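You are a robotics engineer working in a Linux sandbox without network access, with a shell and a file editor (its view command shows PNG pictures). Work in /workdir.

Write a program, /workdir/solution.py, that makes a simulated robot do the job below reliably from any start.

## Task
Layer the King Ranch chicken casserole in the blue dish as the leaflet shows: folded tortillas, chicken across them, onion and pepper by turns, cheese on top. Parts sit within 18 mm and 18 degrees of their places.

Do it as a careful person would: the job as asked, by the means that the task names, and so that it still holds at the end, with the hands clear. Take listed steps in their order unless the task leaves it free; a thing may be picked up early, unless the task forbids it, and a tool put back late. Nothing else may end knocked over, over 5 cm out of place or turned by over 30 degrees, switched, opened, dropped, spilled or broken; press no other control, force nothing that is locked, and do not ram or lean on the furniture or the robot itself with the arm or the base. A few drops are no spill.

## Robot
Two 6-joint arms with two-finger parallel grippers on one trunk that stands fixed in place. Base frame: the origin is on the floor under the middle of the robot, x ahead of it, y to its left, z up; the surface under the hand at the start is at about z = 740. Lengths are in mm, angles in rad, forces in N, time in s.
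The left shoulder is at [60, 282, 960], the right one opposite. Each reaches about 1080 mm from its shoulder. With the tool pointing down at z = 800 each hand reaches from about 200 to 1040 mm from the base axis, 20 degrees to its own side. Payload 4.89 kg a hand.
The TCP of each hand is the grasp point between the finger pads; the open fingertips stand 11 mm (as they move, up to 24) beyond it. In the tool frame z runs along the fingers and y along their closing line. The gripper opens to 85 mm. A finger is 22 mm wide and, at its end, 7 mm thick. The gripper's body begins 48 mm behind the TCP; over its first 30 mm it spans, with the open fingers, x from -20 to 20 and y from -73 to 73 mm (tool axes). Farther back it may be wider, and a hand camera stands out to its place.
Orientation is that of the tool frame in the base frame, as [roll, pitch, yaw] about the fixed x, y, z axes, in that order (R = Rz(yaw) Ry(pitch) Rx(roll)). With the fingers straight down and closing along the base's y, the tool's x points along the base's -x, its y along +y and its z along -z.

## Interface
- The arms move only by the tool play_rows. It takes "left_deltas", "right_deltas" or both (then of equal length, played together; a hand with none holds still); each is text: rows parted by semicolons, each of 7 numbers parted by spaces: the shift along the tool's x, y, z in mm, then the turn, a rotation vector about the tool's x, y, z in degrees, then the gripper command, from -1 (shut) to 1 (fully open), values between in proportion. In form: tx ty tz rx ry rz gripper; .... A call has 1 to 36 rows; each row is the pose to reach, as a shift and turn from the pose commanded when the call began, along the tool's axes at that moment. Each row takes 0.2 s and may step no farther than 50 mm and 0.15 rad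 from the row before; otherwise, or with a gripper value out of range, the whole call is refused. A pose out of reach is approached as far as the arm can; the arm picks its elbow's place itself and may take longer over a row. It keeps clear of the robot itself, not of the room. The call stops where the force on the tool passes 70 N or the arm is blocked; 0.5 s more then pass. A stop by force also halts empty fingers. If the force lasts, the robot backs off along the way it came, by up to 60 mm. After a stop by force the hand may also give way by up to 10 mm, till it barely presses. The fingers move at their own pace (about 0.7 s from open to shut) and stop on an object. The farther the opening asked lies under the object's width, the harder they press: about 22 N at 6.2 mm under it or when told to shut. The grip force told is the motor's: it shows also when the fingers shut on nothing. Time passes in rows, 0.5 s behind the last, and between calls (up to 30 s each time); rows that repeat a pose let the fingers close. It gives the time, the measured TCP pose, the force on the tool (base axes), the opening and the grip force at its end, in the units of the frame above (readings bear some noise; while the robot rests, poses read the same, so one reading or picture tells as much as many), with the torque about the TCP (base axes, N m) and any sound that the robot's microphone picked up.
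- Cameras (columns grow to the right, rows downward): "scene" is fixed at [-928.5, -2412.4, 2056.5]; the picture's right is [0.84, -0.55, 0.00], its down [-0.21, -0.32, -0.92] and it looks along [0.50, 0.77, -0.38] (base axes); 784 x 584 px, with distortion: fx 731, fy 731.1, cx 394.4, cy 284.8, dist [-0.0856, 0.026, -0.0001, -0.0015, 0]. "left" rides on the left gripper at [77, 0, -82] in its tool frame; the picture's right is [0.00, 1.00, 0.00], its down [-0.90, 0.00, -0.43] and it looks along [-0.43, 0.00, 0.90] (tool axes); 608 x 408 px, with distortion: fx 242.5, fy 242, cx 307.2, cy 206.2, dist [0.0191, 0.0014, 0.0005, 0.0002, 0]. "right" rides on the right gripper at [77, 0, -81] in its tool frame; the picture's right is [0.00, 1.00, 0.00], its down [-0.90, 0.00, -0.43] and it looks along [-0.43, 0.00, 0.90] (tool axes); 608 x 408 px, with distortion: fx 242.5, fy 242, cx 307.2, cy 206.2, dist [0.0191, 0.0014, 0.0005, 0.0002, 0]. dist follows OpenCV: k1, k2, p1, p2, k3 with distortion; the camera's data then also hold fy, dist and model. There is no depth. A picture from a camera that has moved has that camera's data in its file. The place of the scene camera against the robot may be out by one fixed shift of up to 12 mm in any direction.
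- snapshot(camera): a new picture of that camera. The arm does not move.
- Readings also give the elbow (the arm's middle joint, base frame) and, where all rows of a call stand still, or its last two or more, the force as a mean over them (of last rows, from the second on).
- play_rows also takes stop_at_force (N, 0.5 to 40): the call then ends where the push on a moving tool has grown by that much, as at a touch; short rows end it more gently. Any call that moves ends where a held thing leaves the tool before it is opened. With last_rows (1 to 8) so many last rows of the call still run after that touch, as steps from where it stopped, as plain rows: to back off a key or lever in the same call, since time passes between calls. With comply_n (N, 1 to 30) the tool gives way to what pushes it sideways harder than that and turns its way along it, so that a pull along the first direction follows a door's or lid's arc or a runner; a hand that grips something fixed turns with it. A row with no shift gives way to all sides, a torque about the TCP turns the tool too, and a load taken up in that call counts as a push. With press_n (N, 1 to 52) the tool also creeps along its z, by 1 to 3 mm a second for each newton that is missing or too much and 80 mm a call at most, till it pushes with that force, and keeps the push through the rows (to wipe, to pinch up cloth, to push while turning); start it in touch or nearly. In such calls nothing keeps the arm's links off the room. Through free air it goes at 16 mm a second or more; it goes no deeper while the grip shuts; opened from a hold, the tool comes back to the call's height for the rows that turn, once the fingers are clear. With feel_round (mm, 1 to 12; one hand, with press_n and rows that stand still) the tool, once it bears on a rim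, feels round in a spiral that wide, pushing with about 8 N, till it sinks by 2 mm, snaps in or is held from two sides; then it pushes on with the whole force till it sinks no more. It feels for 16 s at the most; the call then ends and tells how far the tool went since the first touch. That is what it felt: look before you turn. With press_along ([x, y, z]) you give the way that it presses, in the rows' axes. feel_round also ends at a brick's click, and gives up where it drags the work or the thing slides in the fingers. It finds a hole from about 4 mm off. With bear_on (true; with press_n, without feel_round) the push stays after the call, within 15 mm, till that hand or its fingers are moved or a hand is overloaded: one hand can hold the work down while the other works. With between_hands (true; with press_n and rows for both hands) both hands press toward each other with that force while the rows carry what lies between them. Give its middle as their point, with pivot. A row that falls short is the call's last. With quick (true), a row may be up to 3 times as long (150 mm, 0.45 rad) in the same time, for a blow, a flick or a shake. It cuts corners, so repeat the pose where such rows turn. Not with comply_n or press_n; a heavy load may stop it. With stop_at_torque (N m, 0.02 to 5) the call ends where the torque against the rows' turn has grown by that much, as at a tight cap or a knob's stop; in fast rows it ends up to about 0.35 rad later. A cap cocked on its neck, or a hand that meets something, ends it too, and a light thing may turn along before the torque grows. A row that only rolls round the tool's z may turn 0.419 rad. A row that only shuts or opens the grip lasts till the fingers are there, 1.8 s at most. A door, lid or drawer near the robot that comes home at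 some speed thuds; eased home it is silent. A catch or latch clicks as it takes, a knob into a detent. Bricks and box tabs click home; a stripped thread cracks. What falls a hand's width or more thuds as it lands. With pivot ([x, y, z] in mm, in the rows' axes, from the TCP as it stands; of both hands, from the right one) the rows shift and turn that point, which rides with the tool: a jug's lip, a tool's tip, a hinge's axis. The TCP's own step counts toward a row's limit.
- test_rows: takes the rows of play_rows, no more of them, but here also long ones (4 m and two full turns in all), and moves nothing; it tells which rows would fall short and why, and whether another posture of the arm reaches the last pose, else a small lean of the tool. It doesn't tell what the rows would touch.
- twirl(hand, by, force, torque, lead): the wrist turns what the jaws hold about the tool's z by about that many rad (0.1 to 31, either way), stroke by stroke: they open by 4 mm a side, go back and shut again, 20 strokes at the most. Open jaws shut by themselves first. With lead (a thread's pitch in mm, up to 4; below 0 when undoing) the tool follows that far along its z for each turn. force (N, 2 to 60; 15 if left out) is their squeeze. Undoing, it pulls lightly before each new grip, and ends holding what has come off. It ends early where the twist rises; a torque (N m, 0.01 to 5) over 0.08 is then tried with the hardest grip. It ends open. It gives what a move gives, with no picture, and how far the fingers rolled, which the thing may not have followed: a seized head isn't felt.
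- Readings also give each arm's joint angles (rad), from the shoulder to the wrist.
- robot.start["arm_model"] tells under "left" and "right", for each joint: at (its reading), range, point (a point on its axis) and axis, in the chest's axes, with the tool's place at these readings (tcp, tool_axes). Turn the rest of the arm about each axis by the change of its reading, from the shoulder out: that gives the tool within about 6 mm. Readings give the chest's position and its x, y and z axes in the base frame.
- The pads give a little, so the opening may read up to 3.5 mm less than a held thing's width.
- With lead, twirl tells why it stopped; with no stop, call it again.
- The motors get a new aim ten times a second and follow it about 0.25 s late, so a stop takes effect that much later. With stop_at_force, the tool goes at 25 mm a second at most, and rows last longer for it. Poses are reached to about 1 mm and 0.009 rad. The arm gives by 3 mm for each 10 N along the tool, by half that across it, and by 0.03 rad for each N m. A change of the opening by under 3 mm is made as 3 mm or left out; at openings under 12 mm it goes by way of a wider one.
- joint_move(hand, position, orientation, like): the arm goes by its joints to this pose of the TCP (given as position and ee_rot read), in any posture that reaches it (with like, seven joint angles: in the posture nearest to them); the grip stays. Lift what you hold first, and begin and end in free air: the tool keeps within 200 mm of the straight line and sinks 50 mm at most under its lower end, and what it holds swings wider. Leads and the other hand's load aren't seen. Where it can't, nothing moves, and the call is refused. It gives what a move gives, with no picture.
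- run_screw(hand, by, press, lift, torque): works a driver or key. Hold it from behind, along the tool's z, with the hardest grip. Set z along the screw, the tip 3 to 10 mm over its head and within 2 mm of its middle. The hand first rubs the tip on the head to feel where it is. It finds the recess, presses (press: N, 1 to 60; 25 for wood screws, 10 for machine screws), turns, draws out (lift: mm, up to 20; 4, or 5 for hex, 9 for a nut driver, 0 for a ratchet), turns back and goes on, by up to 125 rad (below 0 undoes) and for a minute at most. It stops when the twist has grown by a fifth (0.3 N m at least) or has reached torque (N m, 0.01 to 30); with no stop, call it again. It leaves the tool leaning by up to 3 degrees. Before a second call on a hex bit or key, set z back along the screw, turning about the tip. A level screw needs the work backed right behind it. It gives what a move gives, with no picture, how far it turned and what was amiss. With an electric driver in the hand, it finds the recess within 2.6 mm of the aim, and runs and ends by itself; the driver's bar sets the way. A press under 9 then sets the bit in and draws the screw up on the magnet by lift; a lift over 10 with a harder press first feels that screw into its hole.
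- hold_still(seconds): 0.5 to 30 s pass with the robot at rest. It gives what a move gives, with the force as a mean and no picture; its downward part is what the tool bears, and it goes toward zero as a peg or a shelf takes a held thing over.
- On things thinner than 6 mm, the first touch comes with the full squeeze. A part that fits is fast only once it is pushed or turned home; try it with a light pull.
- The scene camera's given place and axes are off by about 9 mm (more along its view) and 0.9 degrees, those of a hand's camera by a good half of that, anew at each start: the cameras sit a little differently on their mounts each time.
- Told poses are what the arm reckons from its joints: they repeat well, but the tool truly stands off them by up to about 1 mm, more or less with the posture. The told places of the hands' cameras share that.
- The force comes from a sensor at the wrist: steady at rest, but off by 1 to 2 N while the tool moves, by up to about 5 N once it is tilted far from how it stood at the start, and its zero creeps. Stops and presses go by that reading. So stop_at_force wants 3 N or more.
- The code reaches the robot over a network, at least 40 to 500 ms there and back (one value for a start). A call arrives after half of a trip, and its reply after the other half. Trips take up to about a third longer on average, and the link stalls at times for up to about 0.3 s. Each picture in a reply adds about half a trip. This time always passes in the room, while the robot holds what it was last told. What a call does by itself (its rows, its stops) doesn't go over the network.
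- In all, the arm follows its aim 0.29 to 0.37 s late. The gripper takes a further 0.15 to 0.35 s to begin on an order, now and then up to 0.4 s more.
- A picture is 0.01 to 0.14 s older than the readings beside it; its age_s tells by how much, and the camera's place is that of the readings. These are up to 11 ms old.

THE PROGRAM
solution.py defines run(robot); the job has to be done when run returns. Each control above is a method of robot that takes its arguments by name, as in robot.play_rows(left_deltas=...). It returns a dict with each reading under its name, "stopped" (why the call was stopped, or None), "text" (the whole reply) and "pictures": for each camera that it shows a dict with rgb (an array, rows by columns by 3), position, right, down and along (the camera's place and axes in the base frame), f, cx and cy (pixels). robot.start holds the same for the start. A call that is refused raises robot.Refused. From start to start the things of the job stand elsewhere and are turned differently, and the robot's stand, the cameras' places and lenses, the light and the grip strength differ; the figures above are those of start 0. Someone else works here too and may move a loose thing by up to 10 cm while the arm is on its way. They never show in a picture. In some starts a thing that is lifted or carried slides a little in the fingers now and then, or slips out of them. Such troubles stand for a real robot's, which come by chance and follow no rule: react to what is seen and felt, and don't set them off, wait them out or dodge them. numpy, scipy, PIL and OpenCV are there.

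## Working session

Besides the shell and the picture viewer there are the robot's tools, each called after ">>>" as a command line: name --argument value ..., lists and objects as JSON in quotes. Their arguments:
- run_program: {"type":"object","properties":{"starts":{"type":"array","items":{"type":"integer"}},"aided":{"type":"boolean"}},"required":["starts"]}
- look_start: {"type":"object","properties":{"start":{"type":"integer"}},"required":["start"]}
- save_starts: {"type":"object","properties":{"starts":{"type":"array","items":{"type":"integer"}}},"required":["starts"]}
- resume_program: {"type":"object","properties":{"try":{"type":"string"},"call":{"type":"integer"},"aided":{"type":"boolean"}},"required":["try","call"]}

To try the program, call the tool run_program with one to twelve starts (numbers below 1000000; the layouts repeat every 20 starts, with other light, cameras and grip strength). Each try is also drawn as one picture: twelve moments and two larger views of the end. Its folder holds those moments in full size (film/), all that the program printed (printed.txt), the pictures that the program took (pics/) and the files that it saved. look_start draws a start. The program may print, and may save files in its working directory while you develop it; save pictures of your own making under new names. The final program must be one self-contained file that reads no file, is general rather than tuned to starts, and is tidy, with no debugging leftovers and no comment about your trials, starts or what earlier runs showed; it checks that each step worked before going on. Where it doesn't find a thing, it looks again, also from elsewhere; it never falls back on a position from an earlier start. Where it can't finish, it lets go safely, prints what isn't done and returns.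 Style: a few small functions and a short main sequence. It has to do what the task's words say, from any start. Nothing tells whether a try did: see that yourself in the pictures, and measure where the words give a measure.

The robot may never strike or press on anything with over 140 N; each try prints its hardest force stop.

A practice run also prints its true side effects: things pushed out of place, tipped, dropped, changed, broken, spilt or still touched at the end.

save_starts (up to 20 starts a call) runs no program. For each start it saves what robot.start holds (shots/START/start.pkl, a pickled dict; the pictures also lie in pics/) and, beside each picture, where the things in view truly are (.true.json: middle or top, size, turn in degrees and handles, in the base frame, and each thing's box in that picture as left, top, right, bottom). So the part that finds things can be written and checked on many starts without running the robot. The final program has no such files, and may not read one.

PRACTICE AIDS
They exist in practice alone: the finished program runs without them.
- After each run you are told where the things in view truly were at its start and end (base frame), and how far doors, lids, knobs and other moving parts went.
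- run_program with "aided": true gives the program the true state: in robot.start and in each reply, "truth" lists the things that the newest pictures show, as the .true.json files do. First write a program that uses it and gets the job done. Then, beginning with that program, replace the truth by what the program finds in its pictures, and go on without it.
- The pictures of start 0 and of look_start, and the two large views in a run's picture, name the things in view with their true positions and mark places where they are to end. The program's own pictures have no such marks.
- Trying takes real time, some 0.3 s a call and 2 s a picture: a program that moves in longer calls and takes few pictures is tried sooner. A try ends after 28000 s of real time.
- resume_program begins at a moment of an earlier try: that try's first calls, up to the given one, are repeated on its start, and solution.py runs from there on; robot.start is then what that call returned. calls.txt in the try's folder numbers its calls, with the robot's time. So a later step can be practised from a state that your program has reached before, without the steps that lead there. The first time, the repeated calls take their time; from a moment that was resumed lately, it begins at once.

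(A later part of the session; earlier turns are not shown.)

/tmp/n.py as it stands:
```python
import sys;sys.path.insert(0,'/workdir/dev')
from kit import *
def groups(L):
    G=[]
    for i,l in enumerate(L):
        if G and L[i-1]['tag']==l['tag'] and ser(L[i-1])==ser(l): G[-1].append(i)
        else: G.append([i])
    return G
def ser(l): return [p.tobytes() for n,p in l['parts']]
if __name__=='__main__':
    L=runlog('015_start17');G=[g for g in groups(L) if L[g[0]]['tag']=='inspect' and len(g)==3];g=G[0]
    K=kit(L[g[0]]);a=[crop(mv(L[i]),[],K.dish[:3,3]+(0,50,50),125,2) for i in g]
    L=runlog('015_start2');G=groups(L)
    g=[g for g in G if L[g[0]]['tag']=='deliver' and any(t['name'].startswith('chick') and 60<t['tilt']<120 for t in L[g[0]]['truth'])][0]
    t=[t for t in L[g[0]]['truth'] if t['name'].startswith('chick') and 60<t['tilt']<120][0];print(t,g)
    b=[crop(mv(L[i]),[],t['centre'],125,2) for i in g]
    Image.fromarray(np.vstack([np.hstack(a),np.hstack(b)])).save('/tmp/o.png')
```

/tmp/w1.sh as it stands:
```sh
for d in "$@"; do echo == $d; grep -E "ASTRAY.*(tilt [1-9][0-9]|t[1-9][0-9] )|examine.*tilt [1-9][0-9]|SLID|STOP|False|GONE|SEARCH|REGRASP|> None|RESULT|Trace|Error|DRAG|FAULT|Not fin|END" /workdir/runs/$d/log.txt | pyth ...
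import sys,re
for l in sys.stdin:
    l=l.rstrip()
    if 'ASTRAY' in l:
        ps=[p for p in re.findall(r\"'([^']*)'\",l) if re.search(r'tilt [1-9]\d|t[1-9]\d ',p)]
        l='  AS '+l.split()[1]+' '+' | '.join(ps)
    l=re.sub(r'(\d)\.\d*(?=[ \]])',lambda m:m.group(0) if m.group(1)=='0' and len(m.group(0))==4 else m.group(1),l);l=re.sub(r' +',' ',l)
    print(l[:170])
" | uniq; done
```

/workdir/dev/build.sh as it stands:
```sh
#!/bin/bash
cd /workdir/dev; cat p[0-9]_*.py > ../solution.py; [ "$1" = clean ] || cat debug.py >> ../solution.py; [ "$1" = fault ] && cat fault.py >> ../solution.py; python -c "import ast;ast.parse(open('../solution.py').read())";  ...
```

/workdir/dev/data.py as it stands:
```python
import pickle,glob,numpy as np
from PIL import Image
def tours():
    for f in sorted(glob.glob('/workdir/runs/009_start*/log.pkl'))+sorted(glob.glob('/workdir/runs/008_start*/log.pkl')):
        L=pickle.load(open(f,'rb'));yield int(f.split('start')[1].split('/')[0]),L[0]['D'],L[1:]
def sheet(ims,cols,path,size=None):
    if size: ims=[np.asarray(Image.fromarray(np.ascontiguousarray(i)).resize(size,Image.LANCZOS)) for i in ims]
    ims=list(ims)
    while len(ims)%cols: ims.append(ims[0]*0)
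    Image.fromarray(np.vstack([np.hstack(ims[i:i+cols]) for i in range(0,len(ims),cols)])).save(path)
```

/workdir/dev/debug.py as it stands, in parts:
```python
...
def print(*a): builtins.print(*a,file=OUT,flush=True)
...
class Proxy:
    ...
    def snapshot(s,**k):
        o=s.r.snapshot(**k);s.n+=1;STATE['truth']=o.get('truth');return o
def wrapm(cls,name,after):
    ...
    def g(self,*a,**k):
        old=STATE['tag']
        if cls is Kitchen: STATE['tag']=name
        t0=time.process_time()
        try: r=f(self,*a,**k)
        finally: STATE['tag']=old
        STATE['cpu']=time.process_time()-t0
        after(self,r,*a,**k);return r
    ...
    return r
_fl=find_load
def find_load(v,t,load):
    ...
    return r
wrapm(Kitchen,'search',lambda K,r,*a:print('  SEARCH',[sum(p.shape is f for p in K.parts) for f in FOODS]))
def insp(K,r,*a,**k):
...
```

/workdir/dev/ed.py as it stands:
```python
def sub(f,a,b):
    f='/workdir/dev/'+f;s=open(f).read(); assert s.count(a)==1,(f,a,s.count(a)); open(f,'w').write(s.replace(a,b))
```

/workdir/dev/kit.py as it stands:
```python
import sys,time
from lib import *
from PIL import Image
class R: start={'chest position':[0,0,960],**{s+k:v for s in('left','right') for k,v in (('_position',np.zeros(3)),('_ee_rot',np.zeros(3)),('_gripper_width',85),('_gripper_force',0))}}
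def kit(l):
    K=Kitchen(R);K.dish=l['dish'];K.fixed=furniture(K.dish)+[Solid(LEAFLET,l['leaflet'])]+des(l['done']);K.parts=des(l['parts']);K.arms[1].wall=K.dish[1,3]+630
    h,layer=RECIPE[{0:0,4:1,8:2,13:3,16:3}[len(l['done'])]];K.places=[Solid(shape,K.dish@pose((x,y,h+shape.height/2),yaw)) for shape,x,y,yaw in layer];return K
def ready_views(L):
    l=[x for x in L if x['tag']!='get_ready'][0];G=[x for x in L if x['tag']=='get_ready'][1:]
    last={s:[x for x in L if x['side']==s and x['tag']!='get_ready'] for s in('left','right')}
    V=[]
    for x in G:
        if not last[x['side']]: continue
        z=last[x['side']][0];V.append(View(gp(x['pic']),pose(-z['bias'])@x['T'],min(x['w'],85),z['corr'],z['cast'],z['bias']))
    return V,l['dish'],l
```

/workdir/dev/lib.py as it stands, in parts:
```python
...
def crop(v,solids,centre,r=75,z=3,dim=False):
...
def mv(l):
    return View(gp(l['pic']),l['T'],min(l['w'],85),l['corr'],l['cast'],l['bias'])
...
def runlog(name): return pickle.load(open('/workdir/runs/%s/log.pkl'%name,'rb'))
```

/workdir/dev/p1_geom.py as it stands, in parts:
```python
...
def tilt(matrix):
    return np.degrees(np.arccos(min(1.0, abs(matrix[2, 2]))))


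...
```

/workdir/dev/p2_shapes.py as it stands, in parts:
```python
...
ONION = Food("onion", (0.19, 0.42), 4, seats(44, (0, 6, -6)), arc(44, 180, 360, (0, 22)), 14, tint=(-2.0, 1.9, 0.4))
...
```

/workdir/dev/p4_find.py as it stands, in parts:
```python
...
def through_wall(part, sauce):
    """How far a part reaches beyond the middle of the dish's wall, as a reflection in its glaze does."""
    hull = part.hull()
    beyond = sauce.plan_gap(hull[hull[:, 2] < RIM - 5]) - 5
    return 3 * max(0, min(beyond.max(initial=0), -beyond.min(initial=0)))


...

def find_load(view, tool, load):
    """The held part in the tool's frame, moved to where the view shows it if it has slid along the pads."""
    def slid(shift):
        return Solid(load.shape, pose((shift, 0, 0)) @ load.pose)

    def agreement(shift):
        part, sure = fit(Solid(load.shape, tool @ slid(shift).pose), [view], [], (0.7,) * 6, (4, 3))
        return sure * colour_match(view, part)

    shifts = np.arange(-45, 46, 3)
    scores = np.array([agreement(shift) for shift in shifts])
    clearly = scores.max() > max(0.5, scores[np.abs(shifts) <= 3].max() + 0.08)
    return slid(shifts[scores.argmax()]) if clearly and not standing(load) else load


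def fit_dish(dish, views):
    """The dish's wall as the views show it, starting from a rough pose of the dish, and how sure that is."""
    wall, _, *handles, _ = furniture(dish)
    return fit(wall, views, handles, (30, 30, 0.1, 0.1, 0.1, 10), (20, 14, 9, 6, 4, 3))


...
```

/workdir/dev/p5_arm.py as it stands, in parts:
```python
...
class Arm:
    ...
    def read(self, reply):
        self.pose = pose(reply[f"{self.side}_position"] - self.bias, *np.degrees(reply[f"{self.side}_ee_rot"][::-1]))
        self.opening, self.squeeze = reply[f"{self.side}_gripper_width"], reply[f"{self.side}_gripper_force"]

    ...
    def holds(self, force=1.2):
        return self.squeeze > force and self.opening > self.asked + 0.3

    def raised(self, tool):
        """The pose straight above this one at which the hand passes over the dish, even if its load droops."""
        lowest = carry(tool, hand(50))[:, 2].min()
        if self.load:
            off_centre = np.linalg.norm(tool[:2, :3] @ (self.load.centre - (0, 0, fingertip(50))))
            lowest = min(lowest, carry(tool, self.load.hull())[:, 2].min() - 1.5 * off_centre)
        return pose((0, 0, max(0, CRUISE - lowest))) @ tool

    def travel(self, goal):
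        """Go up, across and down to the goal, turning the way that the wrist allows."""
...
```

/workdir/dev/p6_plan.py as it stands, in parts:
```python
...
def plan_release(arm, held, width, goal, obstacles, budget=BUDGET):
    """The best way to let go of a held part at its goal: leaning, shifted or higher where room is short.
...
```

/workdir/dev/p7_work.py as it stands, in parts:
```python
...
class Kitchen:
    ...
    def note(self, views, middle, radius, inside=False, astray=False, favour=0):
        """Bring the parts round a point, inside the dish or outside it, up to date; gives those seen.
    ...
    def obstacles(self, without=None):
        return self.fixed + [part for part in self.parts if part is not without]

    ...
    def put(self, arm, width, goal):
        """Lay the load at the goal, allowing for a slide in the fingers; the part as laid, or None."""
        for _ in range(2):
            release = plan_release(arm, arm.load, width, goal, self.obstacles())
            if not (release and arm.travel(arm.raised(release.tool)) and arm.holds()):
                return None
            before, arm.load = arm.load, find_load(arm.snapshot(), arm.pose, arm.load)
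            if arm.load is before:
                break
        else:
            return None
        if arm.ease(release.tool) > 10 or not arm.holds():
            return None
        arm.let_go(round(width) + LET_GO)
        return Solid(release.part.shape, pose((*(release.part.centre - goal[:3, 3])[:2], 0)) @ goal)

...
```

```bash
cd /workdir/dev; python3 - <<'EOF'
from ed import sub
s=open('p4_find.py').read()
a=s.index('def find_load');b=s.index('def fit_dish')
open('p4_find.py','w').write(s[:a]+s[b:])
sub('p7_work.py','''        """Lay the load at the goal, allowing for a slide in the fingers; the part as laid, or None."""
        for _ in range(2):
            release = plan_release(arm, arm.load, width, goal, self.obstacles())
            if not (release and arm.travel(arm.raised(release.tool)) and arm.holds()):
                return None
            before, arm.load = arm.load, find_load(arm.snapshot(), arm.pose, arm.load)
            if arm.load is before:
                break
        else:
            return None
''','''        """Lay the load at the goal, feeling for the ground in case it has slid down; the part as laid, or None."""
        release = plan_release(arm, arm.load, width, goal, self.obstacles())
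        if not (release and arm.travel(arm.raised(release.tool)) and arm.holds()):
            return None
''')
s=open('debug.py').read()
a=s.index('_fl=find_load');b=s.index("wrapm(Kitchen,'search'")
open('debug.py','w').write(s[:a]+s[b:])
EOF
grep -n "find_load" *.py; ./build.sh; awk 'length>120' p*.py
export OMP_NUM_THREADS=1 OPENBLAS_NUM_THREADS=1; time timeout 560 python3 /tmp/l4.py '044*' '034*' '033*' '032*' '020*' '040*' 2>&1 | cut -c1-260
```

```text
1361 ../solution.py
real	9m20.030s
user	0m0.377s
sys	0m0.081s
```

```bash
pkill -f /tmp/l4.py; cd /workdir/dev; export OMP_NUM_THREADS=1 OPENBLAS_NUM_THREADS=1; time python3 /tmp/l4.py '044*' '034*' '033*' '032*' '020*' '040*' 2>&1 | cut -c1-260
```

```text
Still running in the background as job /tmp/bash_jobs.1000/0c4978a28052 (pid 14376).
```

```bash
cat /tmp/bash_jobs.1000/0c4978a28052/std*
```

```text
real	14m17.725s
user	26m26.958s
sys	0m9.867s
44 inspections 4 bad
032_start56 113 4 EXTRA chicken [ 175.2 -239.7   26.3] t22
034_start12 297 4 MISS half on [  37.9 -124.1   43. ] t78
044_start173 201 4 EXTRA chicken [ 101.6 -246.9   22.2] t12 | EXTRA chicken [ -97.5 -218.7   25.5] t30
044_start175 176 4 EXTRA chicken [ 100.2 -242.9   24. ] t10
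```

```bash
cat > /tmp/e6.py <<'EOF'
import sys,os;os.environ['OMP_NUM_THREADS']=os.environ['OPENBLAS_NUM_THREADS']='1';sys.path.insert(0,'/workdir/dev');sys.path.insert(0,'/tmp')
import lib
from kit import *
from n import groups
L=runlog('034_start12');g=[g for g in groups(L) if L[g[0]]['n']==297][0];l=L[g[0]];V=[mv(L[i]) for i in g]
t=[t for t in l['truth'] if 'onion' in t['name'] and t['tilt']>60][0];print(t)
keep={};_c=lib.choose
def choose(f,e): keep['f']=f;return _c(f,e)
lib.choose=choose
K=kit(l);K.note(V,K.dish[:3,3],280,inside=True,astray=True)
c=sorted([(s,p) for s,p in keep['f'] if p.shape is ONION and np.linalg.norm(p.centre-t['centre'])<40],key=lambda e:-e[0])
for s,p in c[:5]: print(round(s,2),p.centre-t['centre'],tilt(p.pose),through_wall(p,K.fixed[1]))
Image.fromarray(np.hstack([crop(v,[c[0][1]] if c else [],t['centre'],r=65,z=3) for v in V])).save('/tmp/m.png')
EOF
python3 /tmp/e6.py; cd /workdir/runs; bash /tmp/w1.sh 034_start12 | tail -25
```

```text
{'name': 'half onion slice', 'centre': [669.0, -154.0, 797.0], 'size': [44.0, 88.0, 14.0], 'yaw': -90.0, 'tilt': 78, 'foot_top_z': [774.0, 820.0]}
0.61 [ 6.3 -0.9  1.3] 80.52257815012861 0
0.61 [ 6.3 -1.1  1.3] 79.8577466350005 0
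0.61 [ 6.3 -1.2  1.3] 80.5839736935372 0
0.51 [  1.1 -33.9   0.6] 89.46677137278452 0
0.5 [ -1.1 -36.4  -1.8] 88.90300551432398 0
 AS None onion@[ 171 -111 841] y-93 t27 0.85 err [133 12 44] tilt 79
#475 t=1305 examine GONE onion@[ 160 -111 849] y-82 t28 None None
 AS None onion@[ 162 -111 848] y-84 t28 0.86 err [124 12 51] tilt 79
#495 t=1370 examine GONE onion@[ 171 -111 841] y-93 t27 None None
 AS None onion@[ 170 -110 843] y-94 t28 0.85 err [132 13 46] tilt 79
#515 t=1435 examine GONE onion@[ 162 -111 848] y-84 t28 None None
 AS None onion@[ 161 -110 849] y-84 t28 0.85 err [123 13 52] tilt 79
#535 t=1502 examine GONE onion@[ 170 -110 843] y-94 t28 None None
 AS None onion@[ 161 -109 849] y-87 t29 0.86 err [123 14 52] tilt 79
#555 t=1567 examine GONE onion@[ 161 -110 849] y-84 t28 None None
 AS None onion@[ 164 -113 846] y-84 t28 0.85 err [126 10 49] tilt 79
#575 t=1631 examine GONE onion@[ 161 -109 849] y-87 t29 None None
 AS None onion@[ 173 -113 840 ] y-92 t26 0.85 err [135 11 43 ] tilt 79
#595 t=1696 examine GONE onion@[ 164 -113 846] y-84 t28 None None
 AS None onion@[ 162 -109 847] y-90 t28 0.84 err [124 14 50] tilt 79
#615 t=1762 examine GONE onion@[ 173 -113 840 ] y-92 t26 None None
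 AS None onion@[ 172 -111 841] y-94 t28 0.85 err [134 12 44] tilt 79
#635 t=1826 examine GONE onion@[ 162 -109 847] y-90 t28 None None
 AS None onion@[ 164 -111 847] y-86 t28 0.85 err [126 12 50] tilt 79
#655 t=1891 examine GONE onion@[ 172 -111 841] y-94 t28 None None
 AS None onion@[ 160 -111 849 ] y-84 t29 0.85 err [122 12 52 ] tilt 79
#675 t=1956 examine GONE onion@[ 164 -111 847] y-86 t28 None None
Not finished: no onion could be brought to its place. Still to be laid: onion, green pepper, red pepper, cheese.
RESULT worst 235 ['chicken 1 0 180', 'onion 96 1 0', 'cheese 212 0 0', 'cheese 235 82 0', 'cheese 220 80 0']
END t=1999 cpu=1203
```

View /tmp/m.png

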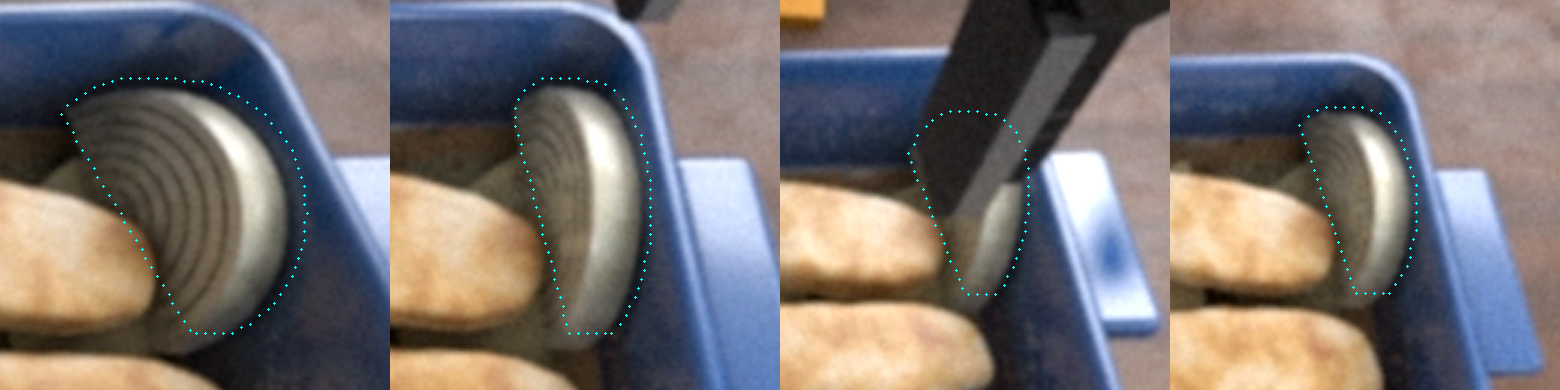

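>>> run_program --starts '[176,175,180,181,191,194,196,189,193,185,184,183]' --aided true

```text
start 176: the program ran to its end; ended at 1066 s after 446 calls; force stops 0; side effects: none; picture: runs/045_start176/film.png
truly, at the start (base frame, mm): folded tortilla middle [577.0, 249.0, 761.0], turned -90.0 degrees; folded tortilla middle [565.0, 325.0, 761.0], turned -90.0 degrees; folded tortilla middle [735.0, 245.0, 761.0], turned -90.0 degrees; folded tortilla middle [780.0, 412.0, 761.0], turned 41.0 degrees; chicken piece middle [455.0, -362.0, 760.0], turned 1.0 degrees; chicken piece middle [610.0, -236.0, 763.0], turned -90.0 degrees; chicken piece middle [690.0, -236.0, 763.0], turned -90.0 degrees; chicken piece middle [770.0, -236.0, 763.0], turned -90.0 degrees; half onion slice middle [448.0, -214.0, 756.0], turned 21.0 degrees; half onion slice middle [610.0, -387.0, 761.0], turned -140.0 degrees; half onion slice middle [771.0, -378.0, 761.0], turned -62.0 degrees; green pepper strip middle [565.0, 395.0, 761.0], turned -90.0 degrees; red pepper strip middle [673.0, 412.0, 761.0], turned -4.0 degrees; cheese slice middle [785.0, 128.0, 759.0], turned -90.0 degrees; cheese slice middle [727.0, 24.0, 759.0], turned 4.0 degrees; cheese slice middle [755.0, -82.0, 759.0], turned -79.0 degrees
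truly, at the end (base frame, mm): folded tortilla middle [581.0, -12.0, 769.0], turned -90.0 degrees; folded tortilla middle [580.0, 113.0, 769.0], turned -90.0 degrees; folded tortilla middle [579.0, -73.0, 769.0], turned -90.0 degrees; folded tortilla middle [579.0, 52.0, 769.0], turned -90.0 degrees; chicken piece middle [545.0, -43.0, 785.0], turned -90.0 degrees; chicken piece middle [614.0, -42.0, 785.0], turned -90.0 degrees; chicken piece middle [545.0, 82.0, 785.0], turned -90.0 degrees; chicken piece middle [614.0, 82.0, 785.0], turned -91.0 degrees; half onion slice middle [578.0, 20.0, 801.0], turned -90.0 degrees; half onion slice middle [580.0, 116.0, 801.0], turned -90.0 degrees; half onion slice middle [580.0, -77.0, 801.0], turned -91.0 degrees; green pepper strip middle [580.0, 67.0, 801.0], turned -90.0 degrees; red pepper strip middle [581.0, -29.0, 801.0], turned -90.0 degrees; cheese slice middle [581.0, 20.0, 813.0], turned -90.0 degrees; cheese slice middle [578.0, -66.0, 813.0], turned 90.0 degrees; cheese slice middle [580.0, 108.0, 813.0], turned -90.0 degrees

start 175: the program ran to its end; ended at 1047 s after 421 calls; force stops 0; side effects: none; picture: runs/045_start175/film.png
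truly, at the start (base frame, mm): folded tortilla middle [565.0, 245.0, 761.0], turned -90.0 degrees; folded tortilla middle [565.0, 325.0, 761.0], turned -90.0 degrees; folded tortilla middle [735.0, 245.0, 761.0], turned -90.0 degrees; folded tortilla middle [735.0, 325.0, 761.0], turned -90.0 degrees; chicken piece middle [492.0, -264.0, 763.0], turned -179.0 degrees; chicken piece middle [610.0, -236.0, 763.0], turned -90.0 degrees; chicken piece middle [690.0, -236.0, 763.0], turned -90.0 degrees; chicken piece middle [781.0, -211.0, 763.0], turned -123.0 degrees; half onion slice middle [507.0, -379.0, 761.0], turned -47.0 degrees; half onion slice middle [642.0, -379.0, 761.0], turned -173.0 degrees; half onion slice middle [768.0, -348.0, 761.0], turned -90.0 degrees; green pepper strip middle [516.0, 435.0, 758.0], turned 17.0 degrees; red pepper strip middle [768.0, 424.0, 759.0], turned 50.0 degrees; cheese slice middle [732.0, 149.0, 759.0], turned -41.0 degrees; cheese slice middle [785.0, 34.0, 759.0], turned 32.0 degrees; cheese slice middle [739.0, -75.0, 759.0], turned -99.0 degrees
truly, at the end (base frame, mm): folded tortilla middle [581.0, -11.0, 769.0], turned -90.0 degrees; folded tortilla middle [581.0, 114.0, 769.0], turned -90.0 degrees; folded tortilla middle [580.0, 52.0, 769.0], turned -90.0 degrees; folded tortilla middle [581.0, -72.0, 769.0], turned -90.0 degrees; chicken piece middle [544.0, -43.0, 785.0], turned 91.0 degrees; chicken piece middle [613.0, -41.0, 785.0], turned -87.0 degrees; chicken piece middle [546.0, 82.0, 785.0], turned -90.0 degrees; chicken piece middle [612.0, 82.0, 785.0], turned -89.0 degrees; half onion slice middle [580.0, 117.0, 801.0], turned -90.0 degrees; half onion slice middle [578.0, -79.0, 801.0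], turned -90.0 degrees; half onion slice middle [580.0, 20.0, 801.0], turned -90.0 degrees; green pepper strip middle [578.0, 70.0, 801.0], turned -92.0 degrees; red pepper strip middle [578.0, -28.0, 801.0], turned -87.0 degrees; cheese slice middle [579.0, -69.0, 813.0], turned -90.0 degrees; cheese slice middle [579.0, 109.0, 813.0], turned 90.0 degrees; cheese slice middle [580.0, 19.0, 813.0], turned -90.0 degrees

start 180: the program ran to its end; ended at 923 s after 373 calls; force stops 0; side effects: none; picture: runs/045_start180/film.png
truly, at the start (base frame, mm): folded tortilla middle [565.0, 295.0, 761.0], turned -90.0 degrees; folded tortilla middle [565.0, 375.0, 761.0], turned -90.0 degrees; folded tortilla middle [735.0, 295.0, 761.0], turned -90.0 degrees; folded tortilla middle [776.0, 383.0, 761.0], turned 89.0 degrees; chicken piece middle [437.0, -189.0, 749.0], turned 81.0 degrees; chicken piece middle [610.0, -186.0, 763.0], turned -90.0 degrees; chicken piece middle [690.0, -186.0, 763.0], turned -90.0 degrees; chicken piece middle [770.0, -186.0, 763.0], turned -90.0 degrees; half onion slice middle [532.0, -233.0, 761.0], turned 170.0 degrees; half onion slice middle [650.0, -298.0, 761.0], turned -90.0 degrees; half onion slice middle [840.0, -224.0, 757.0], turned 10.0 degrees; green pepper strip middle [563.0, 488.0, 758.0], turned -169.0 degrees; red pepper strip middle [792.0, 493.0, 757.0], turned -52.0 degrees; cheese slice middle [805.0, 185.0, 759.0], turned 30.0 degrees; cheese slice middle [763.0, 74.0, 759.0], turned -180.0 degrees; cheese slice middle [803.0, -53.0, 759.0], turned 107.0 degrees
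truly, at the end (base frame, mm): folded tortilla middle [581.0, 39.0, 769.0], turned -89.0 degrees; folded tortilla middle [579.0, 163.0, 769.0], turned -91.0 degrees; folded tortilla middle [580.0, -21.0, 769.0], turned -90.0 degrees; folded tortilla middle [579.0, 103.0, 769.0], turned -90.0 degrees; chicken piece middle [546.0, 9.0, 785.0], turned 91.0 degrees; chicken piece middle [614.0, 133.0, 785.0], turned -91.0 degrees; chicken piece middle [546.0, 133.0, 785.0], turned -91.0 degrees; chicken piece middle [614.0, 8.0, 785.0], turned -91.0 degrees; half onion slice middle [581.0, 171.0, 801.0], turned -90.0 degrees; half onion slice middle [581.0, -25.0, 801.0], turned -91.0 degrees; half onion slice middle [578.0, 73.0, 801.0], turned -91.0 degrees; green pepper strip middle [580.0, 119.0, 801.0], turned -92.0 degrees; red pepper strip middle [582.0, 26.0, 801.0], turned -83.0 degrees; cheese slice middle [579.0, -18.0, 813.0], turned 90.0 degrees; cheese slice middle [579.0, 71.0, 813.0], turned -90.0 degrees; cheese slice middle [579.0, 158.0, 813.0], turned 90.0 degrees

start 181: the program ran to its end; ended at 1057 s after 406 calls; force stops 0; side effects: none; picture: runs/045_start181/film.png
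truly, at the start (base frame, mm): folded tortilla middle [565.0, 345.0, 761.0], turned -90.0 degrees; folded tortilla middle [565.0, 425.0, 761.0], turned -90.0 degrees; folded tortilla middle [735.0, 345.0, 761.0], turned -90.0 degrees; folded tortilla middle [735.0, 425.0, 761.0], turned -90.0 degrees; chicken piece middle [438.0, -43.0, 749.0], turned 90.0 degrees; chicken piece middle [610.0, -136.0, 763.0], turned -90.0 degrees; chicken piece middle [690.0, -136.0, 763.0], turned -90.0 degrees; chicken piece middle [770.0, -136.0, 763.0], turned -90.0 degrees; half onion slice middle [515.0, -284.0, 761.0], turned 34.0 degrees; half onion slice middle [620.0, -303.0, 756.0], turned 89.0 degrees; half onion slice middle [793.0, -279.0, 761.0], turned 88.0 degrees; green pepper strip middle [478.0, 491.0, 761.0], turned 88.0 degrees; red pepper strip middle [727.0, 547.0, 752.0], turned 4.0 degrees; cheese slice middle [768.0, 242.0, 759.0], turned 173.0 degrees; cheese slice middle [756.0, 127.0, 759.0], turned -11.0 degrees; cheese slice middle [757.0, 39.0, 759.0], turned 87.0 degrees
truly, at the end (base frame, mm): folded tortilla middle [580.0, 89.0, 769.0], turned -91.0 degrees; folded tortilla middle [580.0, 214.0, 769.0], turned -90.0 degrees; folded tortilla middle [580.0, 28.0, 769.0], turned -90.0 degrees; folded tortilla middle [580.0, 152.0, 769.0], turned -90.0 degrees; chicken piece middle [544.0, 58.0, 785.0], turned 90.0 degrees; chicken piece middle [545.0, 182.0, 785.0], turned -90.0 degrees; chicken piece middle [613.0, 58.0, 785.0], turned -88.0 degrees; chicken piece middle [614.0, 182.0, 785.0], turned -90.0 degrees; half onion slice middle [578.0, 216.0, 801.0], turned -89.0 degrees; half onion slice middle [577.0, 120.0, 801.0], turned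 -90.0 degrees; half onion slice middle [578.0, 30.0, 801.0], turned -90.0 degrees; green pepper strip middle [581.0, 169.0, 801.0], turned -89.0 degrees; red pepper strip middle [580.0, 70.0, 801.0], turned -91.0 degrees; cheese slice middle [580.0, 120.0, 813.0], turned 90.0 degrees; cheese slice middle [579.0, 31.0, 813.0], turned -90.0 degrees; cheese slice middle [580.0, 208.0, 813.0], turned 90.0 degrees

start 191: the program ran to its end; ended at 869 s after 365 calls; force stops 0; side effects: none; picture: runs/045_start191/film.png
truly, at the start (base frame, mm): folded tortilla middle [565.0, 245.0, 761.0], turned -90.0 degrees; folded tortilla middle [519.0, 408.0, 761.0], turned -11.0 degrees; folded tortilla middle [735.0, 245.0, 761.0], turned -90.0 degrees; folded tortilla middle [735.0, 325.0, 761.0], turned -90.0 degrees; chicken piece middle [435.0, -73.0, 749.0], turned 84.0 degrees; chicken piece middle [610.0, -236.0, 763.0], turned -90.0 degrees; chicken piece middle [690.0, -236.0, 763.0], turned -90.0 degrees; chicken piece middle [770.0, -236.0, 763.0], turned -90.0 degrees; half onion slice middle [439.0, -251.0, 754.0], turned 113.0 degrees; half onion slice middle [646.0, -382.0, 761.0], turned -29.0 degrees; half onion slice middle [730.0, -363.0, 761.0], turned 3.0 degrees; green pepper strip middle [436.0, 178.0, 747.0], turned 176.0 degrees; red pepper strip middle [775.0, 440.0, 759.0], turned -175.0 degrees; cheese slice middle [743.0, 156.0, 759.0], turned -118.0 degrees; cheese slice middle [761.0, 46.0, 759.0], turned -108.0 degrees; cheese slice middle [775.0, -106.0, 759.0], turned 90.0 degrees
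truly, at the end (base frame, mm): folded tortilla middle [581.0, -12.0, 769.0], turned -91.0 degrees; folded tortilla middle [580.0, 112.0, 769.0], turned -90.0 degrees; folded tortilla middle [580.0, -74.0, 769.0], turned -90.0 degrees; folded tortilla middle [581.0, 52.0, 769.0], turned -90.0 degrees; chicken piece middle [546.0, -42.0, 785.0], turned 91.0 degrees; chicken piece middle [546.0, 83.0, 785.0], turned -90.0 degrees; chicken piece middle [616.0, -45.0, 785.0], turned -89.0 degrees; chicken piece middle [615.0, 82.0, 785.0], turned -90.0 degrees; half onion slice middle [581.0, -78.0, 801.0], turned -90.0 degrees; half onion slice middle [580.0, 116.0, 801.0], turned -89.0 degrees; half onion slice middle [580.0, 20.0, 801.0], turned -90.0 degrees; green pepper strip middle [579.0, 68.0, 801.0], turned -90.0 degrees; red pepper strip middle [579.0, -28.0, 801.0], turned -90.0 degrees; cheese slice middle [581.0, 108.0, 813.0], turned -90.0 degrees; cheese slice middle [580.0, -68.0, 813.0], turned -90.0 degrees; cheese slice middle [581.0, 20.0, 813.0], turned 90.0 degrees

start 194: the program ran to its end; ended at 837 s after 347 calls; force stops 0; side effects: none; picture: runs/045_start194/film.png
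truly, at the start (base frame, mm): folded tortilla middle [565.0, 295.0, 761.0], turned -90.0 degrees; folded tortilla middle [520.0, 463.0, 761.0], turned -115.0 degrees; folded tortilla middle [735.0, 295.0, 761.0], turned -90.0 degrees; folded tortilla middle [735.0, 375.0, 761.0], turned -90.0 degrees; chicken piece middle [438.0, -274.0, 749.0], turned -89.0 degrees; chicken piece middle [610.0, -186.0, 763.0], turned -90.0 degrees; chicken piece middle [690.0, -186.0, 763.0], turned -90.0 degrees; chicken piece middle [770.0, -186.0, 763.0], turned -90.0 degrees; half onion slice middle [432.0, -156.0, 753.0], turned 140.0 degrees; half onion slice middle [665.0, -331.0, 761.0], turned -153.0 degrees; half onion slice middle [796.0, -316.0, 761.0], turned 59.0 degrees; green pepper strip middle [458.0, 290.0, 747.0], turned 179.0 degrees; red pepper strip middle [698.0, 489.0, 758.0], turned -131.0 degrees; cheese slice middle [803.0, 198.0, 759.0], turned 131.0 degrees; cheese slice middle [785.0, 70.0, 759.0], turned -90.0 degrees; cheese slice middle [763.0, -67.0, 759.0], turned -168.0 degrees
truly, at the end (base frame, mm): folded tortilla middle [580.0, 37.0, 769.0], turned -90.0 degrees; folded tortilla middle [581.0, 165.0, 769.0], turned -90.0 degrees; folded tortilla middle [580.0, -23.0, 769.0], turned -90.0 degrees; folded tortilla middle [580.0, 104.0, 769.0], turned -90.0 degrees; chicken piece middle [546.0, 8.0, 785.0], turned -90.0 degrees; chicken piece middle [546.0, 132.0, 785.0], turned -90.0 degrees; chicken piece middle [616.0, 7.0, 785.0], turned -90.0 degrees; chicken piece middle [615.0, 132.0, 785.0], turned -90.0 degrees; half onion slice middle [580.0, 69.0, 801.0], turned -90.0 degrees; half onion slice middle [580.0, 166.0, 801.0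], turned -90.0 degrees; half onion slice middle [582.0, -29.0, 801.0], turned -90.0 degrees; green pepper strip middle [580.0, 118.0, 801.0], turned -90.0 degrees; red pepper strip middle [578.0, 20.0, 801.0], turned -90.0 degrees; cheese slice middle [580.0, 69.0, 813.0], turned 90.0 degrees; cheese slice middle [582.0, -18.0, 813.0], turned -90.0 degrees; cheese slice middle [581.0, 157.0, 813.0], turned -90.0 degrees

start 196: the program ran to its end; ended at 925 s after 379 calls; force stops 0; side effects: none; picture: runs/045_start196/film.png
truly, at the start (base frame, mm): folded tortilla middle [577.0, 249.0, 761.0], turned -90.0 degrees; folded tortilla middle [565.0, 325.0, 761.0], turned -90.0 degrees; folded tortilla middle [735.0, 245.0, 761.0], turned -90.0 degrees; folded tortilla middle [780.0, 412.0, 761.0], turned 41.0 degrees; chicken piece middle [455.0, -362.0, 760.0], turned 1.0 degrees; chicken piece middle [610.0, -236.0, 763.0], turned -90.0 degrees; chicken piece middle [690.0, -236.0, 763.0], turned -90.0 degrees; chicken piece middle [770.0, -236.0, 763.0], turned -90.0 degrees; half onion slice middle [448.0, -214.0, 756.0], turned 21.0 degrees; half onion slice middle [610.0, -387.0, 761.0], turned -140.0 degrees; half onion slice middle [771.0, -378.0, 761.0], turned -62.0 degrees; green pepper strip middle [565.0, 395.0, 761.0], turned -90.0 degrees; red pepper strip middle [673.0, 412.0, 761.0], turned -4.0 degrees; cheese slice middle [785.0, 128.0, 759.0], turned -90.0 degrees; cheese slice middle [727.0, 24.0, 759.0], turned 4.0 degrees; cheese slice middle [755.0, -82.0, 759.0], turned -79.0 degrees
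truly, at the end (base frame, mm): folded tortilla middle [580.0, -11.0, 769.0], turned -90.0 degrees; folded tortilla middle [580.0, 53.0, 769.0], turned -90.0 degrees; folded tortilla middle [580.0, -73.0, 769.0], turned -90.0 degrees; folded tortilla middle [581.0, 113.0, 769.0], turned -89.0 degrees; chicken piece middle [546.0, -41.0, 785.0], turned 92.0 degrees; chicken piece middle [616.0, -43.0, 785.0], turned -87.0 degrees; chicken piece middle [545.0, 82.0, 785.0], turned -90.0 degrees; chicken piece middle [614.0, 82.0, 785.0], turned -90.0 degrees; half onion slice middle [579.0, 21.0, 801.0], turned -90.0 degrees; half onion slice middle [580.0, -78.0, 801.0], turned -91.0 degrees; half onion slice middle [581.0, 117.0, 801.0], turned -91.0 degrees; green pepper strip middle [580.0, 68.0, 801.0], turned -90.0 degrees; red pepper strip middle [581.0, -27.0, 801.0], turned -91.0 degrees; cheese slice middle [580.0, 19.0, 813.0], turned -90.0 degrees; cheese slice middle [579.0, -66.0, 813.0], turned 90.0 degrees; cheese slice middle [580.0, 108.0, 813.0], turned -90.0 degrees

start 189: the program ran to its end; ended at 938 s after 402 calls; force stops 0; side effects: none; picture: runs/045_start189/film.png
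truly, at the start (base frame, mm): folded tortilla middle [615.0, 195.0, 761.0], turned -90.0 degrees; folded tortilla middle [615.0, 275.0, 761.0], turned -90.0 degrees; folded tortilla middle [818.0, 186.0, 761.0], turned -92.0 degrees; folded tortilla middle [897.0, 321.0, 755.0], turned 0.0 degrees; chicken piece middle [563.0, -257.0, 763.0], turned 160.0 degrees; chicken piece middle [660.0, -286.0, 763.0], turned -90.0 degrees; chicken piece middle [740.0, -286.0, 763.0], turned -90.0 degrees; chicken piece middle [858.0, -279.0, 763.0], turned 111.0 degrees; half onion slice middle [595.0, -447.0, 759.0], turned 29.0 degrees; half onion slice middle [700.0, -426.0, 761.0], turned -21.0 degrees; half onion slice middle [892.0, -431.0, 756.0], turned -18.0 degrees; green pepper strip middle [551.0, 404.0, 752.0], turned -159.0 degrees; red pepper strip middle [778.0, 392.0, 758.0], turned -167.0 degrees; cheese slice middle [771.0, -32.0, 759.0], turned -85.0 degrees; cheese slice middle [769.0, -153.0, 759.0], turned -87.0 degrees; cheese slice middle [835.0, -138.0, 759.0], turned -90.0 degrees
truly, at the end (base frame, mm): folded tortilla middle [630.0, 2.0, 769.0], turned -91.0 degrees; folded tortilla middle [631.0, -123.0, 769.0], turned -91.0 degrees; folded tortilla middle [631.0, 63.0, 769.0], turned -90.0 degrees; folded tortilla middle [630.0, -60.0, 769.0], turned -91.0 degrees; chicken piece middle [596.0, -92.0, 785.0], turned 90.0 degrees; chicken piece middle [665.0, -93.0, 785.0], turned -91.0 degrees; chicken piece middle [596.0, 31.0, 785.0], turned -90.0 degrees; chicken piece middle [664.0, 31.0, 785.0], turned 89.0 degrees; half onion slice middle [630.0, 68.0, 801.0], turned -90.0 degrees; half onion slice middle [629.0, -128.0, 801.0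], turned -90.0 degrees; half onion slice middle [629.0, -30.0, 801.0], turned -90.0 degrees; green pepper strip middle [629.0, 18.0, 801.0], turned -91.0 degrees; red pepper strip middle [631.0, -77.0, 801.0], turned -91.0 degrees; cheese slice middle [630.0, -118.0, 813.0], turned -90.0 degrees; cheese slice middle [630.0, -29.0, 813.0], turned -90.0 degrees; cheese slice middle [629.0, 58.0, 813.0], turned -90.0 degrees

start 193: the program ran to its end; ended at 917 s after 371 calls; force stops 0; side effects: none; picture: runs/045_start193/film.png
truly, at the start (base frame, mm): folded tortilla middle [615.0, 245.0, 761.0], turned -90.0 degrees; folded tortilla middle [615.0, 325.0, 761.0], turned -90.0 degrees; folded tortilla middle [785.0, 245.0, 761.0], turned -90.0 degrees; folded tortilla middle [896.0, 371.0, 755.0], turned 0.0 degrees; chicken piece middle [533.0, -207.0, 763.0], turned -13.0 degrees; chicken piece middle [660.0, -236.0, 763.0], turned -90.0 degrees; chicken piece middle [740.0, -236.0, 763.0], turned -90.0 degrees; chicken piece middle [856.0, -237.0, 763.0], turned 176.0 degrees; half onion slice middle [543.0, -398.0, 758.0], turned -121.0 degrees; half onion slice middle [689.0, -399.0, 758.0], turned -157.0 degrees; half onion slice middle [840.0, -327.0, 761.0], turned -40.0 degrees; green pepper strip middle [640.0, 452.0, 752.0], turned 169.0 degrees; red pepper strip middle [745.0, 405.0, 761.0], turned -104.0 degrees; cheese slice middle [804.0, 159.0, 759.0], turned 137.0 degrees; cheese slice middle [792.0, 33.0, 759.0], turned -84.0 degrees; cheese slice middle [823.0, -151.0, 759.0], turned 79.0 degrees
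truly, at the end (base frame, mm): folded tortilla middle [631.0, -13.0, 769.0], turned -91.0 degrees; folded tortilla middle [630.0, 115.0, 769.0], turned -90.0 degrees; folded tortilla middle [630.0, -73.0, 769.0], turned -91.0 degrees; folded tortilla middle [629.0, 53.0, 769.0], turned -90.0 degrees; chicken piece middle [663.0, 81.0, 785.0], turned -90.0 degrees; chicken piece middle [596.0, 82.0, 785.0], turned -90.0 degrees; chicken piece middle [662.0, -42.0, 785.0], turned -89.0 degrees; chicken piece middle [596.0, -43.0, 785.0], turned -90.0 degrees; half onion slice middle [630.0, 19.0, 801.0], turned -90.0 degrees; half onion slice middle [630.0, -79.0, 801.0], turned -90.0 degrees; half onion slice middle [632.0, 116.0, 801.0], turned -91.0 degrees; green pepper strip middle [629.0, 67.0, 801.0], turned -90.0 degrees; red pepper strip middle [631.0, -27.0, 801.0], turned -90.0 degrees; cheese slice middle [630.0, -69.0, 813.0], turned 90.0 degrees; cheese slice middle [630.0, 20.0, 813.0], turned -90.0 degrees; cheese slice middle [629.0, 108.0, 813.0], turned 89.0 degrees

start 185: the program ran to its end; ended at 1031 s after 380 calls; force stops 0; side effects: none; picture: runs/045_start185/film.png
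truly, at the start (base frame, mm): folded tortilla middle [565.0, 245.0, 761.0], turned -90.0 degrees; folded tortilla middle [565.0, 325.0, 761.0], turned -90.0 degrees; folded tortilla middle [735.0, 245.0, 761.0], turned -90.0 degrees; folded tortilla middle [840.0, 366.0, 757.0], turned -179.0 degrees; chicken piece middle [530.0, -236.0, 763.0], turned -90.0 degrees; chicken piece middle [607.0, -261.0, 763.0], turned -94.0 degrees; chicken piece middle [690.0, -236.0, 763.0], turned -90.0 degrees; chicken piece middle [770.0, -236.0, 763.0], turned -90.0 degrees; half onion slice middle [450.0, -204.0, 754.0], turned 5.0 degrees; half onion slice middle [654.0, -408.0, 756.0], turned -144.0 degrees; half onion slice middle [791.0, -359.0, 761.0], turned 141.0 degrees; green pepper strip middle [509.0, 414.0, 761.0], turned 169.0 degrees; red pepper strip middle [753.0, 340.0, 761.0], turned -40.0 degrees; cheese slice middle [781.0, 150.0, 759.0], turned -4.0 degrees; cheese slice middle [714.0, 33.0, 759.0], turned 96.0 degrees; cheese slice middle [790.0, -47.0, 759.0], turned -73.0 degrees
truly, at the end (base frame, mm): folded tortilla middle [581.0, -12.0, 769.0], turned -90.0 degrees; folded tortilla middle [580.0, -74.0, 769.0], turned -90.0 degrees; folded tortilla middle [580.0, 113.0, 769.0], turned -90.0 degrees; folded tortilla middle [579.0, 53.0, 769.0], turned -90.0 degrees; chicken piece middle [613.0, 83.0, 785.0], turned -91.0 degrees; chicken piece middle [544.0, -42.0, 785.0], turned -90.0 degrees; chicken piece middle [543.0, 82.0, 785.0], turned -90.0 degrees; chicken piece middle [613.0, -42.0, 785.0], turned -90.0 degrees; half onion slice middle [578.0, 20.0, 801.0], turned -90.0 degrees; half onion slice middle [578.0, -78.0, 801.0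], turned -90.0 degrees; half onion slice middle [576.0, 116.0, 801.0], turned -90.0 degrees; green pepper strip middle [581.0, 69.0, 801.0], turned -90.0 degrees; red pepper strip middle [581.0, -31.0, 801.0], turned -90.0 degrees; cheese slice middle [580.0, -68.0, 813.0], turned 90.0 degrees; cheese slice middle [580.0, 20.0, 813.0], turned 90.0 degrees; cheese slice middle [578.0, 107.0, 813.0], turned -90.0 degrees

start 184: the program ran to its end; ended at 836 s after 346 calls; force stops 0; side effects: none; picture: runs/045_start184/film.png
truly, at the start (base frame, mm): folded tortilla middle [675.0, 310.0, 761.0], turned 92.0 degrees; folded tortilla middle [665.0, 375.0, 761.0], turned -90.0 degrees; folded tortilla middle [835.0, 295.0, 761.0], turned -90.0 degrees; folded tortilla middle [835.0, 375.0, 761.0], turned -90.0 degrees; chicken piece middle [585.0, -153.0, 763.0], turned 158.0 degrees; chicken piece middle [710.0, -186.0, 763.0], turned -90.0 degrees; chicken piece middle [790.0, -186.0, 763.0], turned -90.0 degrees; chicken piece middle [883.0, -176.0, 763.0], turned -109.0 degrees; half onion slice middle [560.0, -342.0, 759.0], turned -68.0 degrees; half onion slice middle [806.0, -334.0, 761.0], turned 162.0 degrees; half onion slice middle [926.0, -292.0, 761.0], turned -71.0 degrees; green pepper strip middle [649.0, 474.0, 761.0], turned -58.0 degrees; red pepper strip middle [842.0, 496.0, 747.0], turned -106.0 degrees; cheese slice middle [865.0, 205.0, 759.0], turned -127.0 degrees; cheese slice middle [837.0, 63.0, 759.0], turned -126.0 degrees; cheese slice middle [845.0, -55.0, 759.0], turned -10.0 degrees
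truly, at the end (base frame, mm): folded tortilla middle [679.0, 104.0, 769.0], turned -89.0 degrees; folded tortilla middle [681.0, 39.0, 769.0], turned -90.0 degrees; folded tortilla middle [680.0, 164.0, 769.0], turned -90.0 degrees; folded tortilla middle [681.0, -23.0, 769.0], turned -91.0 degrees; chicken piece middle [646.0, 132.0, 785.0], turned 90.0 degrees; chicken piece middle [715.0, 7.0, 785.0], turned -89.0 degrees; chicken piece middle [647.0, 8.0, 785.0], turned -90.0 degrees; chicken piece middle [713.0, 132.0, 785.0], turned -90.0 degrees; half onion slice middle [681.0, -28.0, 801.0], turned -91.0 degrees; half onion slice middle [681.0, 168.0, 801.0], turned -92.0 degrees; half onion slice middle [681.0, 67.0, 801.0], turned -89.0 degrees; green pepper strip middle [680.0, 117.0, 801.0], turned -90.0 degrees; red pepper strip middle [680.0, 24.0, 801.0], turned -86.0 degrees; cheese slice middle [680.0, -18.0, 813.0], turned -90.0 degrees; cheese slice middle [680.0, 71.0, 813.0], turned -90.0 degrees; cheese slice middle [681.0, 159.0, 813.0], turned -90.0 degrees

start 183: the program ran to its end; ended at 799 s after 346 calls; force stops 0; side effects: none; picture: runs/045_start183/film.png
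truly, at the start (base frame, mm): folded tortilla middle [615.0, 195.0, 761.0], turned -90.0 degrees; folded tortilla middle [615.0, 275.0, 761.0], turned -90.0 degrees; folded tortilla middle [785.0, 195.0, 761.0], turned -90.0 degrees; folded tortilla middle [861.0, 280.0, 761.0], turned 75.0 degrees; chicken piece middle [533.0, -294.0, 763.0], turned 160.0 degrees; chicken piece middle [660.0, -286.0, 763.0], turned -90.0 degrees; chicken piece middle [740.0, -286.0, 763.0], turned -90.0 degrees; chicken piece middle [859.0, -279.0, 763.0], turned -96.0 degrees; half onion slice middle [558.0, -409.0, 761.0], turned -91.0 degrees; half onion slice middle [694.0, -411.0, 761.0], turned 31.0 degrees; half onion slice middle [839.0, -438.0, 761.0], turned -161.0 degrees; green pepper strip middle [615.0, 345.0, 761.0], turned -90.0 degrees; red pepper strip middle [683.0, 396.0, 747.0], turned -96.0 degrees; cheese slice middle [844.0, 87.0, 759.0], turned -41.0 degrees; cheese slice middle [867.0, -48.0, 759.0], turned -88.0 degrees; cheese slice middle [827.0, -159.0, 759.0], turned 151.0 degrees
truly, at the end (base frame, mm): folded tortilla middle [631.0, -63.0, 769.0], turned -90.0 degrees; folded tortilla middle [630.0, -123.0, 769.0], turned -90.0 degrees; folded tortilla middle [631.0, 4.0, 769.0], turned -90.0 degrees; folded tortilla middle [632.0, 64.0, 769.0], turned -90.0 degrees; chicken piece middle [664.0, 32.0, 785.0], turned 88.0 degrees; chicken piece middle [664.0, -93.0, 785.0], turned -88.0 degrees; chicken piece middle [596.0, -92.0, 785.0], turned -90.0 degrees; chicken piece middle [595.0, 32.0, 785.0], turned -90.0 degrees; half onion slice middle [630.0, -31.0, 801.0], turned -90.0 degrees; half onion slice middle [629.0, -129.0, 801.0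], turned -91.0 degrees; half onion slice middle [630.0, 68.0, 801.0], turned -91.0 degrees; green pepper strip middle [630.0, 18.0, 801.0], turned -90.0 degrees; red pepper strip middle [630.0, -78.0, 801.0], turned -88.0 degrees; cheese slice middle [632.0, -30.0, 813.0], turned -90.0 degrees; cheese slice middle [630.0, 57.0, 813.0], turned -90.0 degrees; cheese slice middle [629.0, -118.0, 813.0], turned 90.0 degrees
```

```bash
cd /workdir/runs; bash /tmp/w1.sh 045_* | grep -v -E "^#.* examine [a-z ]*@.* t[0-9]+ [01]" | cut -c1-150; mkdir -p ../dev/old/v45; cp ../dev/p*.py ../dev/old/v45/
```

```text
== 045_start175
 AS None chicken@[ -86 -282 771] y-13 t28 0.75 err [0 1 8] tilt 0
 SEARCH [0, 3, 3, 1, 1, 3]
 SEARCH [0, 4, 4, 1, 1, 3]
 STOP 335 put stopped in row 7 (right hand): the held thing left the tool; the comma [702.4, -210.1, 878] [0.9, -0.3, 0] 40 0.0
RESULT worst 4 []
END t=1047 cpu=239
== 045_start176
 pick False last 0.17 3.9
 SEARCH [0, 3, 4, 1, 1, 3]
 SEARCH [0, 4, 3, 1, 1, 3]
 STOP 339 drag stopped in row 11 (right hand): the force on the tool changed by as mu [447.4, -213.7, 787] [-0.2, 0.1, 0] 0 27.4
 AS None onion@[-137 -228 753] y108 t27 0.95 err [-2 0 6] tilt 0
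 DRAG True onion@[-144 -212 753] y111 t27 cpu 9
 plan 1 onion@[ 0 0 801] y-0 t0 -> None cpu 2
 STOP 356 drag stopped in row 14 (right hand): the force on the tool changed by as mu [440.8, -207.8, 777] [-0.4, -0.4, 0] 0 28.5
 DRAG True onion@[-159 -240 745] y108 t0 cpu 6
RESULT worst 4 []
END t=1066 cpu=229
== 045_start180
 STOP 122 put stopped in row 12 (right hand): the force on the tool changed by as mu [613.1, 133.3, 806] [-0.4, 1.0, -0] 43 7.4
 STOP 142 put stopped in row 13 (right hand): the force on the tool changed by as mu [547.3, 134.1, 807] [-0.3, 0.9, -0] 43 7.1
RESULT worst 7 []
END t=923 cpu=136
== 045_start181
 pick False last 0.18 4.1
 STOP 182 drag stopped in row 15 (right hand): the force on the tool changed by as mu [437.1, -43.1, 781] [-0.1, 0.3, 1] 0 27.5
 DRAG True chicken@[-163 -150 748] y90 t0 cpu 10
 AS None red pepper@[146 426 749] y-176 t89 0.99 err [-2 -1 -2] tilt 90
#281 t=727 examine GONE red pepper@[131 396 775] y-1 t60 None None
RESULT worst 8 []
END t=1056 cpu=229
== 045_start183
RESULT worst 3 []
END t=798 cpu=97
== 045_start184
RESULT worst 4 []
END t=836 cpu=130
== 045_start185
 SEARCH [4, 4, 3, 1, 1, 3]
RESULT worst 4 []
END t=1031 cpu=148
== 045_start189
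 STOP 78 drag stopped in row 13 (left hand): the force on the tool changed by as muc [898.0, 320.7, 787] [0.4, -0.1, 1] 0 17.5
 DRAG True tortilla@[290 390 753] y90 t19 cpu 3
 STOP 313 drag stopped in row 9 (right hand): the force on the tool changed by as muc [892.5, -429.3, 790] [0.8, 0.6, 0] 0 11.8
 AS None onion@[ 264 -424 750] y70 t19 0.98 err [-1 0 -3] tilt 20
 DRAG True onion@[ 262 -425 753] y75 t24 cpu 5
RESULT worst 4 []
END t=938 cpu=161
== 045_start191
 pick False last 0.26 5.5
#166 t=406 examine GONE chicken@[ 110 -256 761] y90 t1 None None
RESULT worst 4 []
END t=869 cpu=147
== 045_start193
RESULT worst 4 []
END t=916 cpu=155
== 045_start194
 STOP 179 put stopped in row 13 (right hand): the force on the tool changed by as mu [546.6, 16.5, 808] [-0.2, 0.5, -0] 43 9.1
RESULT worst 5 []
END t=837 cpu=117
== 045_start196
 STOP 273 drag stopped in row 11 (right hand): the force on the tool changed by as mu [447.0, -214.4, 787] [-0.1, 0.5, 1] 0 21.3
 DRAG True onion@[-144 -212 754 ] y111 t29 cpu 11
 plan 1 onion@[ 0 0 801] y-0 t0 -> None cpu 2
 plan 1 onion@[ 0 0 801] y-0 t0 -> None cpu 1
 STOP 290 drag stopped in row 13 (right hand): the force on the tool changed by as mu [444.6, -214.7, 777] [0.1, 0.2, 1] 0 20.7
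 DRAG True onion@[-159 -234 745] y108 t0 cpu 10
RESULT worst 4 []
END t=924 cpu=139
```

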